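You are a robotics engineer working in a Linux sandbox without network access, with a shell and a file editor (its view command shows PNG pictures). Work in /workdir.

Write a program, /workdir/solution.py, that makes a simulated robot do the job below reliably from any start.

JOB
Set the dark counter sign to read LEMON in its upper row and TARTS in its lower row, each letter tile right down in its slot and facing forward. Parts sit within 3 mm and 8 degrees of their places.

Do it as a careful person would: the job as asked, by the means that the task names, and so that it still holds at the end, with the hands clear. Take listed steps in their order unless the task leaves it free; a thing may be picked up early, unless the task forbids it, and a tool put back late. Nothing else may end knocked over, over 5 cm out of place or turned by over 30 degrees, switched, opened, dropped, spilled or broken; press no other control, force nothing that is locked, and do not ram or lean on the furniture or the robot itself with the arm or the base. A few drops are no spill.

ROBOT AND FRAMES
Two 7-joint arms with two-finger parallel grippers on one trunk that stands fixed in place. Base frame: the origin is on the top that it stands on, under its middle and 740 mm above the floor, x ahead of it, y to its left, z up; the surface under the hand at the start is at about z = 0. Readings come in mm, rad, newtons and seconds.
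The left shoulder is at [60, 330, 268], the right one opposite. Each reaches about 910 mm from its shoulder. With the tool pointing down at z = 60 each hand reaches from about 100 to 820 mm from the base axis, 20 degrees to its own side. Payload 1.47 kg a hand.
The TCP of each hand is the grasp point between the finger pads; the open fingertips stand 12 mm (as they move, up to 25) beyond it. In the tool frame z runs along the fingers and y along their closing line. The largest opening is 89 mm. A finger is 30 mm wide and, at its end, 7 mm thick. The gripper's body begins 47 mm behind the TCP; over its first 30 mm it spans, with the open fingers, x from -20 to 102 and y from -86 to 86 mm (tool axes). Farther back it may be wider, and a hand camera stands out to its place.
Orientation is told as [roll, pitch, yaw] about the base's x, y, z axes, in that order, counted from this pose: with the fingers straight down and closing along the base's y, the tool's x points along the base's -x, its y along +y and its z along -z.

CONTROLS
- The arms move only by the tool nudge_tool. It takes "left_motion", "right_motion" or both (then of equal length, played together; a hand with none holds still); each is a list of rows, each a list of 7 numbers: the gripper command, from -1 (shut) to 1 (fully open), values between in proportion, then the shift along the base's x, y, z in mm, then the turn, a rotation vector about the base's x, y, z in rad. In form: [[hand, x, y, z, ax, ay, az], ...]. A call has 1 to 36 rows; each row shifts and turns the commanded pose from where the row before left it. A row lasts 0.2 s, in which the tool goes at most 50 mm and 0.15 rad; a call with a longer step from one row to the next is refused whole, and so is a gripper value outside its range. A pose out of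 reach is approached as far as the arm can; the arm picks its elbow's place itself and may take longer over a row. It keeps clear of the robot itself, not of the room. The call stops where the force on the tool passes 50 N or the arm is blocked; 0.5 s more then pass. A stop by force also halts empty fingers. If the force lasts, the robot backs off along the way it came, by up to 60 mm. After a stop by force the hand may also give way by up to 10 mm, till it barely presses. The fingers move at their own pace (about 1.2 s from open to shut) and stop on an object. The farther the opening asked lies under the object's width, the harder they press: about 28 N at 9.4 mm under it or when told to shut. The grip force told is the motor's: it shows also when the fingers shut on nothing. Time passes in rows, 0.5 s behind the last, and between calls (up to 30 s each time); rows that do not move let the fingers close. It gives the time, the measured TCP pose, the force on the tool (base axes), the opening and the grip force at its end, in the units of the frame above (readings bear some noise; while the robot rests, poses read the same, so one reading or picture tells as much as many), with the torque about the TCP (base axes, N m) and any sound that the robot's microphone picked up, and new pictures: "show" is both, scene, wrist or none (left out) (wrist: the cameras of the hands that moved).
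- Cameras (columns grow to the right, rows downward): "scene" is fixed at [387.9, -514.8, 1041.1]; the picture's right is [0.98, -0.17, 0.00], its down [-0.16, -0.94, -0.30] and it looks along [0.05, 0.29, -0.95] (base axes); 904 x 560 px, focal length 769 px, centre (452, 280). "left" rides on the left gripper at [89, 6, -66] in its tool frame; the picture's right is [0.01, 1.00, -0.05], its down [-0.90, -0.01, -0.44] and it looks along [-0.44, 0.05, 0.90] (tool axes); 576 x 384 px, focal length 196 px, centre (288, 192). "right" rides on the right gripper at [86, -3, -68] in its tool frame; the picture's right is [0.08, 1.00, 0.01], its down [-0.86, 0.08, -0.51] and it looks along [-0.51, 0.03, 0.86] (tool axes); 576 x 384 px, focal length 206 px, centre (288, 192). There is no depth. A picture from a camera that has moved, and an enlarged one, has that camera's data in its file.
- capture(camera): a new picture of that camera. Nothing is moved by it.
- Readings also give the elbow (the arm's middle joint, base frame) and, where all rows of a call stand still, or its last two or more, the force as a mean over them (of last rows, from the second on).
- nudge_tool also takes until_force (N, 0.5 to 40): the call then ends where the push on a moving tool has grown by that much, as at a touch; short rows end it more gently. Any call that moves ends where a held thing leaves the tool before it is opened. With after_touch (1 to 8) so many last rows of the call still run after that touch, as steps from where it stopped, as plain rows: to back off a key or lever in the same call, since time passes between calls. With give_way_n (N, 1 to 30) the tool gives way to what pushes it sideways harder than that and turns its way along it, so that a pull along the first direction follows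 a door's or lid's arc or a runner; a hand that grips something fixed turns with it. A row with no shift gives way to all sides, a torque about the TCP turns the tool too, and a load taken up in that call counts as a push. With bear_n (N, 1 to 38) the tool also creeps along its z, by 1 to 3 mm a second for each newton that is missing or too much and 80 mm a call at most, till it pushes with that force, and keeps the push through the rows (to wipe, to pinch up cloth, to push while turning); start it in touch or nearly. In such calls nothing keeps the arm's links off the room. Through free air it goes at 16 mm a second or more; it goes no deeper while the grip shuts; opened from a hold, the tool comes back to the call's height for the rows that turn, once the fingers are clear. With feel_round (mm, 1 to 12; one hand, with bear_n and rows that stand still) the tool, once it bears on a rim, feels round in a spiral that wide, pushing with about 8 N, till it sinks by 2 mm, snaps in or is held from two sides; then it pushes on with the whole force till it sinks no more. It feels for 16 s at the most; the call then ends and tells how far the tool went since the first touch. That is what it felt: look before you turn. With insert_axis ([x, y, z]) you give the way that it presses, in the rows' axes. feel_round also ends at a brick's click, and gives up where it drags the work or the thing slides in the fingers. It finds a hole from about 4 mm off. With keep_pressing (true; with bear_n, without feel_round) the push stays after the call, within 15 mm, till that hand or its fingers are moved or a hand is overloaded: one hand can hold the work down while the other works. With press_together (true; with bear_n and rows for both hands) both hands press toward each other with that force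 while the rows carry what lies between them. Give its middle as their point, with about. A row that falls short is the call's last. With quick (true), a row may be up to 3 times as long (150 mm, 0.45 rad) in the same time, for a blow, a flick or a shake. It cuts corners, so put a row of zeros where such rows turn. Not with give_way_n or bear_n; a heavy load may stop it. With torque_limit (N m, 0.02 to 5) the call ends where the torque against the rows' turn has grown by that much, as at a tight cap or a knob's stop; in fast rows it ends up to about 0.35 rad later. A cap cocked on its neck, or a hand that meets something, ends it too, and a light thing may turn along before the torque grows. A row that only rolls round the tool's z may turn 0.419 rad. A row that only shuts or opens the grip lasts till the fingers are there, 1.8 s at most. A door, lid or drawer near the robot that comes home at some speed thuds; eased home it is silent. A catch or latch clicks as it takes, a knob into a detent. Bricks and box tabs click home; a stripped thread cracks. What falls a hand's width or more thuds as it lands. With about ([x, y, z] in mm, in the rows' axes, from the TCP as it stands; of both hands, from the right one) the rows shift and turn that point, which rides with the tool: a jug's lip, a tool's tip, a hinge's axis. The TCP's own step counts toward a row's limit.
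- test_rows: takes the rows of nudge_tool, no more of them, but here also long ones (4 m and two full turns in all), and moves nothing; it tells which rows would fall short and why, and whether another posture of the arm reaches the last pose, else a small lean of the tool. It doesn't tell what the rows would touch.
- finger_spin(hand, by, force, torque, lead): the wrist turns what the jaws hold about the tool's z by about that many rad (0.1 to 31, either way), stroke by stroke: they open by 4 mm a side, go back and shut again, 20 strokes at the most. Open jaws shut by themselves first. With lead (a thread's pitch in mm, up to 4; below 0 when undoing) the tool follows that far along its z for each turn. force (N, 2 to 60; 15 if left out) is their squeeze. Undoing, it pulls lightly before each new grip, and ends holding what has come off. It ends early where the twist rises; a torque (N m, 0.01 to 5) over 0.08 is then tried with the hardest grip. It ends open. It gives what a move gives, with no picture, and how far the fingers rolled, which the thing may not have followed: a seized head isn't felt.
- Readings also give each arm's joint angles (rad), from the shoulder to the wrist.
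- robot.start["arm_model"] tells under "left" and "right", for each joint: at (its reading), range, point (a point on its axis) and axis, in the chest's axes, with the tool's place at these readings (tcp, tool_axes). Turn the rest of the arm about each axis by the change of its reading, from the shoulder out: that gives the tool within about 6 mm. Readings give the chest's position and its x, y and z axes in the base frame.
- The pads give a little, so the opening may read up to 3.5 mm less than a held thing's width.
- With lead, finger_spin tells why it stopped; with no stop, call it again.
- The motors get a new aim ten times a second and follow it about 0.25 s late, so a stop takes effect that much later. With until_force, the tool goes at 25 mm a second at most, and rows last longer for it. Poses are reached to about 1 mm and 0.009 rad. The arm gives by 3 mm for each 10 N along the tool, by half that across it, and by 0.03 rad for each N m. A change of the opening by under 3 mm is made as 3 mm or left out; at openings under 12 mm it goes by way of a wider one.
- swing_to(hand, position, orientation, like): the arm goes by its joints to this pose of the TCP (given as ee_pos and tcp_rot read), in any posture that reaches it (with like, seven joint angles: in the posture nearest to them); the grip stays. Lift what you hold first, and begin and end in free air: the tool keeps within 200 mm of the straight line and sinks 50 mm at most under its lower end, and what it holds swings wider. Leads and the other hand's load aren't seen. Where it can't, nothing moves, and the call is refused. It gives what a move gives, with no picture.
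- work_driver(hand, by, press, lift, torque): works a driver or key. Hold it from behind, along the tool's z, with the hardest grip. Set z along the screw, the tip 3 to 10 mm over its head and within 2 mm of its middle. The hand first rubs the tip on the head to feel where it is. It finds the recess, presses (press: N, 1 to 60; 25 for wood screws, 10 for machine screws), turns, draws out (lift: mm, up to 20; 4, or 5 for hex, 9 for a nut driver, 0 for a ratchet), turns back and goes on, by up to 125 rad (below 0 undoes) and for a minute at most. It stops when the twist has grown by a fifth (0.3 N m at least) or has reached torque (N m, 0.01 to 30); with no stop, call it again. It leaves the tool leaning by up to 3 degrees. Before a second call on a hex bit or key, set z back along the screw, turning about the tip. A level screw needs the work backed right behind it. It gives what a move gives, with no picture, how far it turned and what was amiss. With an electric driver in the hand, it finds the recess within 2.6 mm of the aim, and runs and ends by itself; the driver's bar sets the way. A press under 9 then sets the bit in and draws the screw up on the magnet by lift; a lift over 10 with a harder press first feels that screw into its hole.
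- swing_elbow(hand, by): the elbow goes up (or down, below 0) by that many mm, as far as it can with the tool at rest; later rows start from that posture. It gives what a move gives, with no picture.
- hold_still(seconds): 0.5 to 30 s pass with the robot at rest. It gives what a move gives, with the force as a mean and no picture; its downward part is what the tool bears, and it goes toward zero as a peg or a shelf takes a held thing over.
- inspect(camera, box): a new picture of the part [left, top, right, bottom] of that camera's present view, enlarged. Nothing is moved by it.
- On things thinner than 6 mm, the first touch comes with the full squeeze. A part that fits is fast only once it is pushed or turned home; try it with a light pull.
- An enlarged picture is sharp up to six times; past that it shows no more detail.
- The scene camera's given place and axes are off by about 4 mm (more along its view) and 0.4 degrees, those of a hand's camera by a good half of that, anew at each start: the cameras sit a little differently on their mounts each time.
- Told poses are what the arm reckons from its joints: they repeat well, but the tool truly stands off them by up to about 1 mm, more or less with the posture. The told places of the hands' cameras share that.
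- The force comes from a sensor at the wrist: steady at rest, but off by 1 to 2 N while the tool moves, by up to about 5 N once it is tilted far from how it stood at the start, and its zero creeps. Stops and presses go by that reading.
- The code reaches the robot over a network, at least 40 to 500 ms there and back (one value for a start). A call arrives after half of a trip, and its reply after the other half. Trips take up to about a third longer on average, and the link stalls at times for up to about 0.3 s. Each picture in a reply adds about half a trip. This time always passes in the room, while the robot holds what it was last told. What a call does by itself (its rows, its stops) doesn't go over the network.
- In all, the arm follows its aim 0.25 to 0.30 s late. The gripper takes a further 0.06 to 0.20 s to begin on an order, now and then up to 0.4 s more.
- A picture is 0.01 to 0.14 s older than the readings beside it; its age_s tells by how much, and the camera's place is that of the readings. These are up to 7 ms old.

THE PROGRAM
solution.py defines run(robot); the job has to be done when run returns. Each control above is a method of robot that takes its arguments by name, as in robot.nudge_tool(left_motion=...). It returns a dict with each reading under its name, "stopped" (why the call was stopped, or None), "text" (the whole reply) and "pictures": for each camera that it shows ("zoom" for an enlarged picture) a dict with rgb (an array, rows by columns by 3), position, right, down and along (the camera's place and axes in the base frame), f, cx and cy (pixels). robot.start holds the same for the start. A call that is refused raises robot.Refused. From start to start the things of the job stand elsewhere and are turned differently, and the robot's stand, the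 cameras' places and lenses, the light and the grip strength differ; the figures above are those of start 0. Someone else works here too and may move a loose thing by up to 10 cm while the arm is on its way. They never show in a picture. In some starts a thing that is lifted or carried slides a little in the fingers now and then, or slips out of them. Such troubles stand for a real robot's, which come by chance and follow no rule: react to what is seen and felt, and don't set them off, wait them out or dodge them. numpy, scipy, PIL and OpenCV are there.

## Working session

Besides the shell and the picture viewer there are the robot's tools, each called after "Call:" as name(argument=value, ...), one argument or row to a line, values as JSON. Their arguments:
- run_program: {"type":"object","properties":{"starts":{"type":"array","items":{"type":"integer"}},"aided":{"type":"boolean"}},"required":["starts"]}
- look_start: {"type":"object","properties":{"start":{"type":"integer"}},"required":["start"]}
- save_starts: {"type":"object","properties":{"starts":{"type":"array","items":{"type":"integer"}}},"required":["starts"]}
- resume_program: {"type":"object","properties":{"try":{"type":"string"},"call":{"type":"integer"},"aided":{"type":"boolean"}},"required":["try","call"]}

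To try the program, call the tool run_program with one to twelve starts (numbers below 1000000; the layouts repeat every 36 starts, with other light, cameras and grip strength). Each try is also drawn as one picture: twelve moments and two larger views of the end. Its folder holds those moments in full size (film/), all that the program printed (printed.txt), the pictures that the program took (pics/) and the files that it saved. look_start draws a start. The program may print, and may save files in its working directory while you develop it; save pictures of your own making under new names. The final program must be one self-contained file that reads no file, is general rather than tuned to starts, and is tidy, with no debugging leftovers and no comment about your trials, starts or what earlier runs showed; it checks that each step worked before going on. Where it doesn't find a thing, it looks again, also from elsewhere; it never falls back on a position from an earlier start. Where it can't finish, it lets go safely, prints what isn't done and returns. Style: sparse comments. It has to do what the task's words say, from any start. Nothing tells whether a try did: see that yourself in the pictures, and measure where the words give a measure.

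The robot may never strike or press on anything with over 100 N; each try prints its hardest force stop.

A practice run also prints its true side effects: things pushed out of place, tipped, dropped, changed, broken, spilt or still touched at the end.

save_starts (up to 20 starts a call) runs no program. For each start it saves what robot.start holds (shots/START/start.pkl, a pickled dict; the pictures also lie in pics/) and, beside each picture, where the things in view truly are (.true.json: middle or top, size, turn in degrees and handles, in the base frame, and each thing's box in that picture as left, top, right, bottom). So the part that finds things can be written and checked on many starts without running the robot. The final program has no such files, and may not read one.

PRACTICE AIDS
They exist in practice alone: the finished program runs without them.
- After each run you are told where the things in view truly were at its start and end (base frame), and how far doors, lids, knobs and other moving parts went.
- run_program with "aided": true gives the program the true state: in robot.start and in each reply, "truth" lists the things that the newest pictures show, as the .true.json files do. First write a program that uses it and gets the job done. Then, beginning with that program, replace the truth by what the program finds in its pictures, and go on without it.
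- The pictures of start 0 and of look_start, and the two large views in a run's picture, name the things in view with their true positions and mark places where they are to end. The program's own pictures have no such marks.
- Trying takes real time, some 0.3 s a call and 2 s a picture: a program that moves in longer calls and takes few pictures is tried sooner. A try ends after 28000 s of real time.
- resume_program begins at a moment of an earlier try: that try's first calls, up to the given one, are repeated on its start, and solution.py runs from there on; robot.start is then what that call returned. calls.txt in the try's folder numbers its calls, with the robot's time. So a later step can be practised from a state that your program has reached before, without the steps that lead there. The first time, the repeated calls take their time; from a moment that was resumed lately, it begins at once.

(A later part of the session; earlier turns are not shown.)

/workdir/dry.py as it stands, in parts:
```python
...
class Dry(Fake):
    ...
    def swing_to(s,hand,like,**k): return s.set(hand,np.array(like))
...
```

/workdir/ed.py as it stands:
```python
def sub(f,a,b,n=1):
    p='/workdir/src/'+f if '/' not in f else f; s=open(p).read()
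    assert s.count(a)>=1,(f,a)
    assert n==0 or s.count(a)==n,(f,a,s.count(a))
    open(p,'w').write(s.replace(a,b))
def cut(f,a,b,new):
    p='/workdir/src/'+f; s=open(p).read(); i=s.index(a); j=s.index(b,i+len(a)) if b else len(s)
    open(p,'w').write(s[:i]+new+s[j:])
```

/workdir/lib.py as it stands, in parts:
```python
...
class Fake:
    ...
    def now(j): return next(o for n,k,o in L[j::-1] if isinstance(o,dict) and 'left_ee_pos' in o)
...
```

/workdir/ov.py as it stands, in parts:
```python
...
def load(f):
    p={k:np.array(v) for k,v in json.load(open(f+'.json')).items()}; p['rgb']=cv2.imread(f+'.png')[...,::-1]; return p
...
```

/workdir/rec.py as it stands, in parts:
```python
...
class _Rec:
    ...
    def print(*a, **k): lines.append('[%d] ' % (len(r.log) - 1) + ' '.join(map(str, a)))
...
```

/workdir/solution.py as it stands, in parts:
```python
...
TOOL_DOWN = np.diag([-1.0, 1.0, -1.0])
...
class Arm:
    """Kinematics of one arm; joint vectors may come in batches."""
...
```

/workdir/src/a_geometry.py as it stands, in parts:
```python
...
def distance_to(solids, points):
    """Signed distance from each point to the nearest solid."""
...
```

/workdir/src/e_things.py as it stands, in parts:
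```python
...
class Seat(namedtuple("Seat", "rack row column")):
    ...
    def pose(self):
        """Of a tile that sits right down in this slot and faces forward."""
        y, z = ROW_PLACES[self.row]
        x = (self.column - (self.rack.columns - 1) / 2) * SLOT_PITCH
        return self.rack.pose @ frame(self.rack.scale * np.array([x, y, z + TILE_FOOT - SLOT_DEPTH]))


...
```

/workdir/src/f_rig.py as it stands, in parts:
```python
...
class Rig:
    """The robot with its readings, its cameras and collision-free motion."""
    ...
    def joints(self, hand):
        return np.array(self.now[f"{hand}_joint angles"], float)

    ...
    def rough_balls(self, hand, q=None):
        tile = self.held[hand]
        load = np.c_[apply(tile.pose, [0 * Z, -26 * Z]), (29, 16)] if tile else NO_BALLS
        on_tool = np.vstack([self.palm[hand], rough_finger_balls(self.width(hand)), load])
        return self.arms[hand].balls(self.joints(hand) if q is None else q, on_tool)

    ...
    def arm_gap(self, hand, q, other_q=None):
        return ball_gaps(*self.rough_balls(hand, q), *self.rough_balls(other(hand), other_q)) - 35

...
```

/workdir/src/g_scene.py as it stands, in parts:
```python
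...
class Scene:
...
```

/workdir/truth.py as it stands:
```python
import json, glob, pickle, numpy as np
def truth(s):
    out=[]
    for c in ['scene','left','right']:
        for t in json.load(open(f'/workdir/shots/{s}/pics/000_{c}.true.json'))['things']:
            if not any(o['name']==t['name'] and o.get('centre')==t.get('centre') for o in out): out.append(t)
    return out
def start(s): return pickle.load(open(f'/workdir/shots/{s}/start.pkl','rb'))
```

View /workdir/view/a.png

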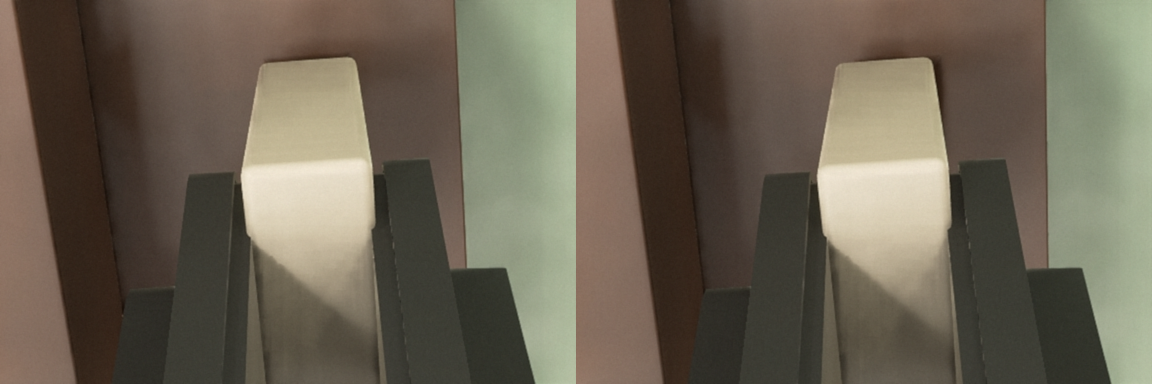

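```bash
cd /workdir && cat > t_a.py <<'E'
exec(open('lib.py').read())
import os
for d in sorted(glob.glob('runs/00[89]*')):
    if not os.path.exists(d+'/log.pkl'): continue
    L=pickle.load(open(d+'/log.pkl','rb')); now=L[0][2]; last=None
    for p in now['pictures'].values(): p['rgb']=cv2.imdecode(p['rgb'],1)
    sc=Scene(); rig=Rig(Fake(now),sc)
    for i,(n,k,o) in enumerate(L):
        if n=='swing_to':
            h=k['hand']; a=rig.joints(h); b=np.array(k['like']); q=np.linspace(a,b,30); c,r=rig.rough_balls(h,q)
            body=(distance_to(rig.body,c[:,8:])-r[8:]).min(1); gap=rig.arm_gap(h,q)+35; tr=rig.arms[h].pose(q)[:,:3,3]
            dt=0 if isinstance(o,str) else o['time_s']-rig.now['time_s']
            dev=0 if isinstance(o,str) else np.abs(np.array(o[h+'_joint angles'])-b).max()
            if (isinstance(o,str) and k!=last) or dev>.15:
                print(d[5:],i,h[0],'REF' if isinstance(o,str) else 'dev %.2f'%dev,a,b,'body',body[[0,-1]].round(),body.min().round(),'gap',gap.min().round(),tr[0].round(),tr[-1].round(),'z',tr[:,2].min().round(),tr[:,2].max().round()); last=k
            elif body.min()<22: print('   ok body',body[[0,-1]].round(),body.min().round(),end='')
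        if isinstance(o,dict) and 'left_ee_pos' in o: rig.now=o
E
python3 t_a.py; grep -c 'make way' runs/009_start29/out.txt;  grep 'make way' runs/009_start29/out.txt | cut -d' ' -f1 | uniq | tr '\n' ' '
```

```text
008_start0 16 l dev 0.28 [ 0.23 -0.42 -0.01  2.15  0.09  1.4   0.96] [ 1.83  0.04  0.    1.78  0.1   1.49 -0.93] body [96. 36.] 36.0 gap 46.0 [406. 231. 334.] [-79. -98. 295.] z 295.0 334.0
008_start0 61 l REF [ 0.93  0.3  -0.37  0.73  0.23  1.11 -0.62] [ 1.76  0.03  0.13  0.97 -0.05  0.99 -1.14] body [96. 67.] 67.0 gap 105.0 [542. -87. 712.] [-111. -207.  778.] z 712.0 778.0
008_start17 60 l dev 0.63 [-0.49 -0.11 -0.1   1.76 -0.01  1.49  0.34] [ 0.89 -0.01  0.    1.97  0.03  1.51  0.56] body [96. 96.] 96.0 gap 237.0 [429. 580. 368.] [297.  22. 245.] z 245.0 368.0
008_start18 11 r dev 0.21 [ 1.08 -0.45 -0.61  2.19 -0.26  1.34  0.34] [-0.58  0.   -0.    1.87 -0.34  1.43  1.08] body [96. 96.] 96.0 gap 196.0 [ 412. -207.  297.] [ 387. -639.  291.] z 291.0 313.0
   ok body [96. 96.] 17.0008_start18 62 l dev 0.32 [-0.56 -0.1  -0.04  1.75 -0.    1.49  0.11] [ 0.2  -0.04 -0.02  1.84  0.04  1.35 -0.76] body [96. 96.] 96.0 gap 398.0 [428. 581. 368.] [516. 236. 311.] z 311.0 368.0
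   ok body [70. 41.] 18.0   ok body [30. 96.] 16.0008_start20 57 r dev 0.30 [-1.74 -0.1  -0.05  1.75 -0.01  1.49 -2.49] [-0.94 -0.03 -0.03  1.75  0.13  1.58 -2.17] body [96. 96.] 96.0 gap 454.0 [ -40. -765.  368.] [ 331. -667.  334.] z 334.0 368.0
   ok body [96. 96.] 22.0   ok body [26. 96.] 18.0008_start29 13 r dev 0.25 [ 0.53  0.05  0.1   1.65 -0.01  1.44  0.38] [ 1.75  0.05 -0.    1.72 -0.1   1.51  1.79] body [96. 76.] 76.0 gap 88.0 [461. -42. 342.] [  3. 126. 316.] z 316.0 342.0
   ok body [58. 58.] 19.0   ok body [58. 96.] 18.0008_start29 36 r dev 0.22 [ 1.    0.36  0.11  0.84 -0.18  1.13  0.98] [ 1.5   0.1   0.2   0.57 -0.07  1.05  0.96] body [96. 96.] 96.0 gap 90.0 [408. 246. 611.] [ 20. 156. 908.] z 611.0 908.0
008_start29 50 l dev 0.42 [ 0.83  0.13  0.11  1.8  -0.33  1.19  1.38] [-0.19  0.01  0.06  1.78 -0.17  1.34  1.38] body [96. 96.] 96.0 gap 131.0 [422. -51. 268.] [538. 430. 318.] z 268.0 318.0
008_start29 94 r dev 0.15 [ 1.77  0.11  0.12  1.54  0.24  1.62 -2.17] [ 1.89  0.12  0.    1.87  0.26  1.3  -2.25] body [41. 21.] 21.0 gap 111.0 [-146.  101.  359.] [-146.  101.  238.] z 238.0 359.0
   ok body [96. 58.] 18.0   ok body [58. 34.] 17.0   ok body [32. 27.] 21.0   ok body [92. 96.] 15.0009_start0 108 r REF [ 0.19 -0.53  0.74  2.31 -2.52 -1.15 -1.18] [-0.65 -0.13  1.26  2.25 -1.27 -0.01 -0.03] body [96. 96.] 96.0 gap 180.0 [102. -45. 257.] [486.  61. 283.] z 252.0 287.0
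009_start0 109 r REF [ 0.19 -0.53  0.74  2.31 -2.52 -1.15 -1.18] [-0.65 -0.13  1.26  2.25 -1.27 -0.01 -0.03] body [96. 96.] 96.0 gap 180.0 [102. -45. 257.] [486.  61. 283.] z 252.0 287.0
009_start29 15 l REF [ 1.18 -0.74 -0.98  2.24 -0.6   1.41  0.23] [ 1.13  0.64 -1.07  1.35  0.21  1.32  0.52] body [96. 96.] 96.0 gap 35.0 [432. 359. 263.] [645. 163. 298.] z 263.0 333.0
009_start29 30 r REF [ 1.63 -0.17  0.16  2.12  0.05  1.07 -0.78] [ 1.2  -0.1   0.    1.75  0.    1.49 -0.78] body [28. 96.] 28.0 gap -65.0 [-49. 112. 278.] [222.  86. 368.] z 278.0 368.0
009_start29 36 l dev 0.17 [ 0.93 -0.28  0.01  2.17  0.36  1.41 -2.12] [ 1.25 -0.09  0.01  2.08  0.56  1.45 -2.08] body [96. 74.] 74.0 gap 53.0 [207.  -6. 287.] [ 61. -74. 272.] z 272.0 287.0
009_start29 43 r dev 0.21 [ 1.73  0.05  0.08  1.22 -0.    1.87 -0.2 ] [ 1.35  0.1  -0.48  1.41  0.27  1.58 -0.23] body [57. 96.] 57.0 gap 36.0 [-42. 104. 488.] [328. 106. 421.] z 421.0 488.0
   ok body [46. 21.] 21.0   ok body [59. 56.] 21.0009_start29 114 r dev 0.41 [ 0.9  -0.1  -0.1   1.75 -0.01  1.49  1.98] [ 1.68  0.    0.    2.11 -0.16  1.25  2.57] body [96. 42.] 42.0 gap 103.0 [371. -10. 368.] [ 49.  80. 196.] z 196.0 368.0
   ok body [39. 61.] 17.0009_start29 208 r dev 0.42 [ 0.62  0.43 -0.34  1.3  -0.13  1.39  1.  ] [ 1.42 -0.15 -0.08  1.96  0.17  1.43 -2.05] body [96. 96.] 96.0 gap 87.0 [ 640. -173.  310.] [117.  80. 312.] z 310.0 313.0
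   ok body [96. 32.] 17.0   ok body [22. 23.] 21.0   ok body [23. 96.] 16.0009_start29 269 r dev 0.36 [ 0.07 -0.33  0.45  2.15  0.13  1.67  2.77] [ 1.8   0.05 -0.    1.22 -0.    1.88  2.5 ] body [96. 57.] 57.0 gap 115.0 [ 302. -159.  282.] [-42. 105. 488.] z 282.0 488.0
009_start29 274 r REF [ 1.85 -0.1  -0.04  1.75 -0.01  1.49  2.5 ] [ 1.85 -0.11 -0.    1.97 -0.36  1.56  2.1 ] body [43. 20.] 20.0 gap 54.0 [-41. 105. 369.] [ 38.  60. 298.] z 298.0 369.0
009_start29 304 l dev 0.19 [ 0.79  0.13  0.01  1.87  0.06  1.08 -1.65] [-0.2   0.02  0.    1.81  0.03  1.28 -1.65] body [96. 96.] 96.0 gap 111.0 [418. -56. 239.] [544. 421. 305.] z 239.0 305.0
009_start29 315 r dev 0.25 [ 1.7  -0.01 -0.64  2.36  0.3   0.39  0.65] [ 2.03  0.01 -0.74  2.61  0.17 -0.55  0.33] body [96. 96.] 96.0 gap 71.0 [305. 123. 180.] [246. 181. 248.] z 180.0 248.0
009_start29 345 l dev 0.18 [-1.15 -0.11 -0.05  1.76 -0.    1.49 -1.65] [-1.4  -0.1   0.    1.75  0.    1.49 -1.65] body [96. 96.] 96.0 gap 420.0 [222. 745. 368.] [136. 770. 368.] z 368.0 368.0
46
[17] [24] [27] [29] [30] [32] [34] [214] [216] [228] [268] [273] [276] [289] [291] [293] [299] [303] [369] 
```

View /workdir/runs/009_start29/film.png

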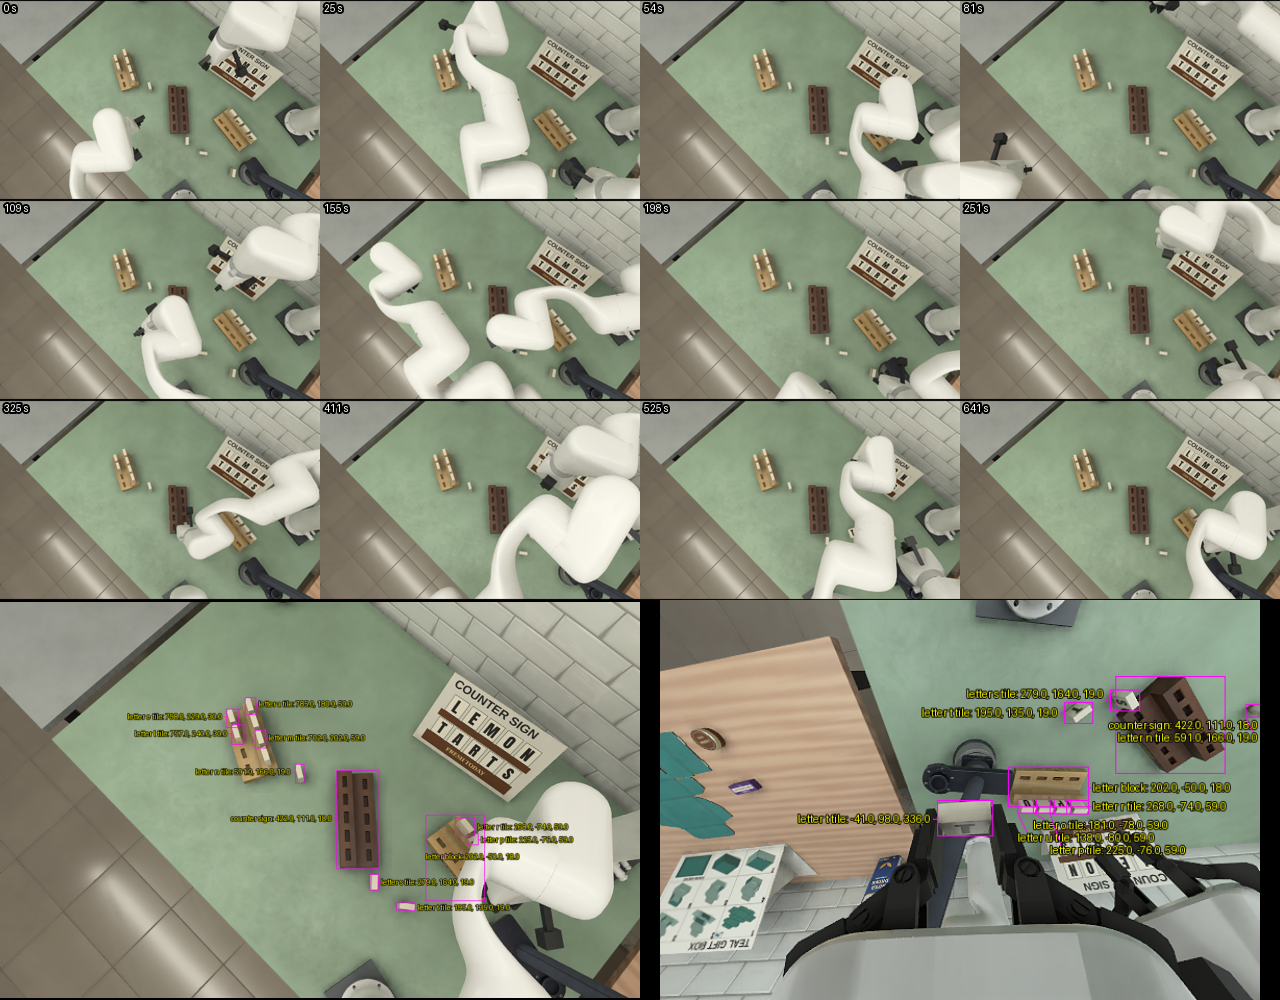

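```bash
cd /workdir && python3 - <<'E'
import pickle
L=pickle.load(open('runs/009_start0/log.pkl','rb')); st=L[0][2]
open('exp/push.py','w').write('''
def run(robot):
    arm=Arm(%r,%r); h='right'
    a=np.array(robot.start['right_joint angles']); m=np.array(%r); b=2*m-a
    def sw(q,like=True):
        T=arm.pose(q)
        try: o=robot.swing_to(hand=h,position=T[:3,3].tolist(),orientation=Rotation.from_matrix(T[:3,:3]@TOOL_DOWN).as_euler('xyz').tolist(),like=q.tolist())
        except robot.Refused as e: return None
        return np.round(np.array(o['right_joint angles'])-q,2).tolist(),o['time_s']
    for t in (.05,.2,.35,.45,.5,.55,.65,.8,1):
        r=sw(a+t*(b-a)); print(t,arm.pose(a+t*(b-a))[:3,3].round(),r,r and sw(a))
'''%({k:(v.tolist() if hasattr(v,'tolist') else v) for k,v in st['arm_model']['right'].items()},list(st['chest position']),L[108][1]['like']))
E
cat src/*.py exp/push.py > solution.py
```

```text
(no output)
```

Call:
resume_program(
  try="009_start0",
  call=107,
)

```text
start 0: the program ran to its end; ended at 207 s after 12 calls; force stops 0; side effects: sg e0 is still touched; picture: runs/015_start0/film.png
truly, at the start (base frame, mm): counter sign middle [434.0, -139.0, 25.0], turned 134.0 degrees; letter t tile middle [629.0, -504.0, 26.0], turned 93.0 degrees; letter a tile middle [643.0, -225.0, 66.0], turned 129.0 degrees; letter r tile middle [170.0, -108.0, 66.0], turned 104.0 degrees; letter t tile middle [536.0, -409.0, 26.0], turned -122.0 degrees; letter s tile middle [442.0, -366.0, 26.0], turned -29.0 degrees; letter l tile middle [148.0, -24.0, 66.0], turned 105.0 degrees; letter e tile middle [99.0, -37.0, 38.0], turned 105.0 degrees; letter m tile middle [696.0, -294.0, 66.0], turned 129.0 degrees; letter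 o tile middle [110.0, -79.0, 38.0], turned 104.0 degrees; letter n tile middle [290.0, -158.0, 26.0], turned -60.0 degrees; sign card middle [666.0, -77.0, 94.0], turned -48.0 degrees; letter c tile middle [159.0, -66.0, 66.0], turned -75.0 degrees; letter h tile middle [181.0, -150.0, 66.0], turned -75.0 degrees; letter p tile middle [669.0, -259.0, 66.0], turned -52.0 degrees; letter block middle [138.0, -94.0, 25.0], turned -75.0 degrees
truly, at the end (base frame, mm): counter sign middle [434.0, -139.0, 25.0], turned 134.0 degrees; letter t tile middle [629.0, -504.0, 26.0], turned 93.0 degrees; letter a tile middle [643.0, -225.0, 66.0], turned 129.0 degrees; letter r tile middle [170.0, -108.0, 66.0], turned 104.0 degrees; letter t tile middle [536.0, -409.0, 26.0], turned -122.0 degrees; letter s tile middle [442.0, -366.0, 26.0], turned -29.0 degrees; letter l tile middle [149.0, -24.0, 66.0], turned 105.0 degrees; letter e tile middle [100.0, -38.0, 226.0], turned 105.0 degrees; letter m tile middle [696.0, -294.0, 66.0], turned 129.0 degrees; letter o tile middle [110.0, -79.0, 38.0], turned 104.0 degrees; letter n tile middle [290.0, -158.0, 26.0], turned -60.0 degrees; letter c tile middle [159.0, -66.0, 66.0], turned -75.0 degrees; letter h tile middle [181.0, -150.0, 66.0], turned -75.0 degrees; letter block middle [138.0, -94.0, 25.0], turned -75.0 degrees
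0.05 [119.  -3. 253.] ([0.02, 0.01, -0.01, -0.0, -0.01, 0.01, 0.01], 196.0) ([0.01, 0.0, -0.01, 0.0, -0.0, 0.0, 0.0], 197.1)
0.2 [211.  96. 261.] ([0.03, 0.02, -0.02, -0.0, -0.01, 0.01, 0.0], 198.7) ([-0.03, -0.01, 0.01, 0.0, 0.01, -0.01, -0.02], 200.3)
0.35 [350. 123. 282.] ([0.03, 0.01, -0.02, -0.01, -0.03, 0.02, 0.03], 203.1) ([0.01, 0.01, -0.01, 0.0, -0.01, 0.0, 0.01], 205.9)
0.45 [445.  90. 286.] None None
0.5 [486.  61. 283.] None None
0.55 [520.  25. 276.] None None
0.65 [560. -55. 251.] None None
0.8 [ 548. -157.  205.] None None
1 [ 451. -194.  195.] None None
```

```bash
cd /workdir && python3 - <<'E'
from ed import *
sub('exp/push.py','(.05,.2,.35,.45,.5,.55,.65,.8,1)','(.35,.38,.41,.45,.5,.55,.65,.8,1)')
sub('exp/push.py',',r,r and sw(a))',',arm.pose(a+t*(b-a))[:3,2].round(2),r)')
E
cat src/*.py exp/push.py > solution.py
```

```text
(no output)
```

Call:
resume_program(
  try="009_start0",
  call=107,
)

```text
start 0: the program ran to its end; ended at 209 s after 9 calls; force stops 0; side effects: sg e0 is still touched; picture: runs/016_start0/film.png
truly, at the start (base frame, mm): counter sign middle [434.0, -139.0, 25.0], turned 134.0 degrees; letter t tile middle [629.0, -504.0, 26.0], turned 93.0 degrees; letter a tile middle [643.0, -225.0, 66.0], turned 129.0 degrees; letter r tile middle [170.0, -108.0, 66.0], turned 104.0 degrees; letter t tile middle [536.0, -409.0, 26.0], turned -122.0 degrees; letter s tile middle [442.0, -366.0, 26.0], turned -29.0 degrees; letter l tile middle [148.0, -24.0, 66.0], turned 105.0 degrees; letter e tile middle [99.0, -37.0, 38.0], turned 105.0 degrees; letter m tile middle [696.0, -294.0, 66.0], turned 129.0 degrees; letter o tile middle [110.0, -79.0, 38.0], turned 104.0 degrees; letter n tile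 middle [290.0, -158.0, 26.0], turned -60.0 degrees; sign card middle [666.0, -77.0, 94.0], turned -48.0 degrees; letter c tile middle [159.0, -66.0, 66.0], turned -75.0 degrees; letter h tile middle [181.0, -150.0, 66.0], turned -75.0 degrees; letter p tile middle [669.0, -259.0, 66.0], turned -52.0 degrees; letter block middle [138.0, -94.0, 25.0], turned -75.0 degrees
truly, at the end (base frame, mm): counter sign middle [434.0, -139.0, 25.0], turned 134.0 degrees; letter t tile middle [629.0, -504.0, 26.0], turned 93.0 degrees; letter a tile middle [643.0, -225.0, 66.0], turned 129.0 degrees; letter r tile middle [170.0, -108.0, 66.0], turned 104.0 degrees; letter t tile middle [536.0, -409.0, 26.0], turned -122.0 degrees; letter s tile middle [442.0, -366.0, 26.0], turned -29.0 degrees; letter l tile middle [149.0, -24.0, 66.0], turned 105.0 degrees; letter e tile middle [445.0, -188.0, 164.0], turned 134.0 degrees; letter m tile middle [696.0, -294.0, 66.0], turned 129.0 degrees; letter o tile middle [110.0, -79.0, 38.0], turned 104.0 degrees; letter n tile middle [290.0, -158.0, 26.0], turned -60.0 degrees; letter p tile middle [669.0, -259.0, 66.0], turned -52.0 degrees; sign card middle [666.0, -77.0, 94.0], turned -48.0 degrees; letter block middle [661.0, -293.0, 25.0], turned -52.0 degrees; letter h tile middle [181.0, -150.0, 66.0], turned -75.0 degrees; letter u tile middle [723.0, -328.0, 66.0], turned -52.0 degrees
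0.35 [350. 123. 282.] [ 0.46  0.66 -0.6 ] ([0.07, 0.02, -0.06, 0.01, 0.01, 0.02, -0.03], 197.7)
0.38 [379. 117. 285.] [ 0.52  0.62 -0.59] ([0.06, 0.03, -0.05, 0.0, -0.01, 0.03, -0.01], 198.8)
0.41 [408. 108. 286.] [ 0.58  0.58 -0.58] ([0.0, -0.0, 0.0, 0.0, 0.02, 0.0, -0.02], 199.9)
0.45 [445.  90. 286.] [ 0.64  0.51 -0.57] ([-0.01, -0.01, 0.0, 0.0, 0.0, -0.01, 0.01], 201.0)
0.5 [486.  61. 283.] [ 0.7   0.4  -0.59] ([0.02, 0.01, -0.01, -0.0, -0.02, 0.01, 0.01], 202.1)
0.55 [520.  25. 276.] [ 0.73  0.29 -0.62] ([0.0, 0.0, 0.0, -0.0, -0.01, 0.0, 0.0], 203.2)
0.65 [560. -55. 251.] [ 0.67  0.07 -0.74] ([0.13, 0.01, -0.13, 0.0, -0.02, 0.0, 0.02], 205.3)
0.8 [ 548. -157.  205.] [ 0.36 -0.08 -0.93] ([-0.01, -0.0, 0.01, 0.0, 0.0, -0.01, 0.0], 207.1)
1 [ 451. -194.  195.] [-0.18  0.19 -0.97] ([0.02, 0.02, -0.01, -0.0, -0.02, 0.0, 0.02], 209.1)
```

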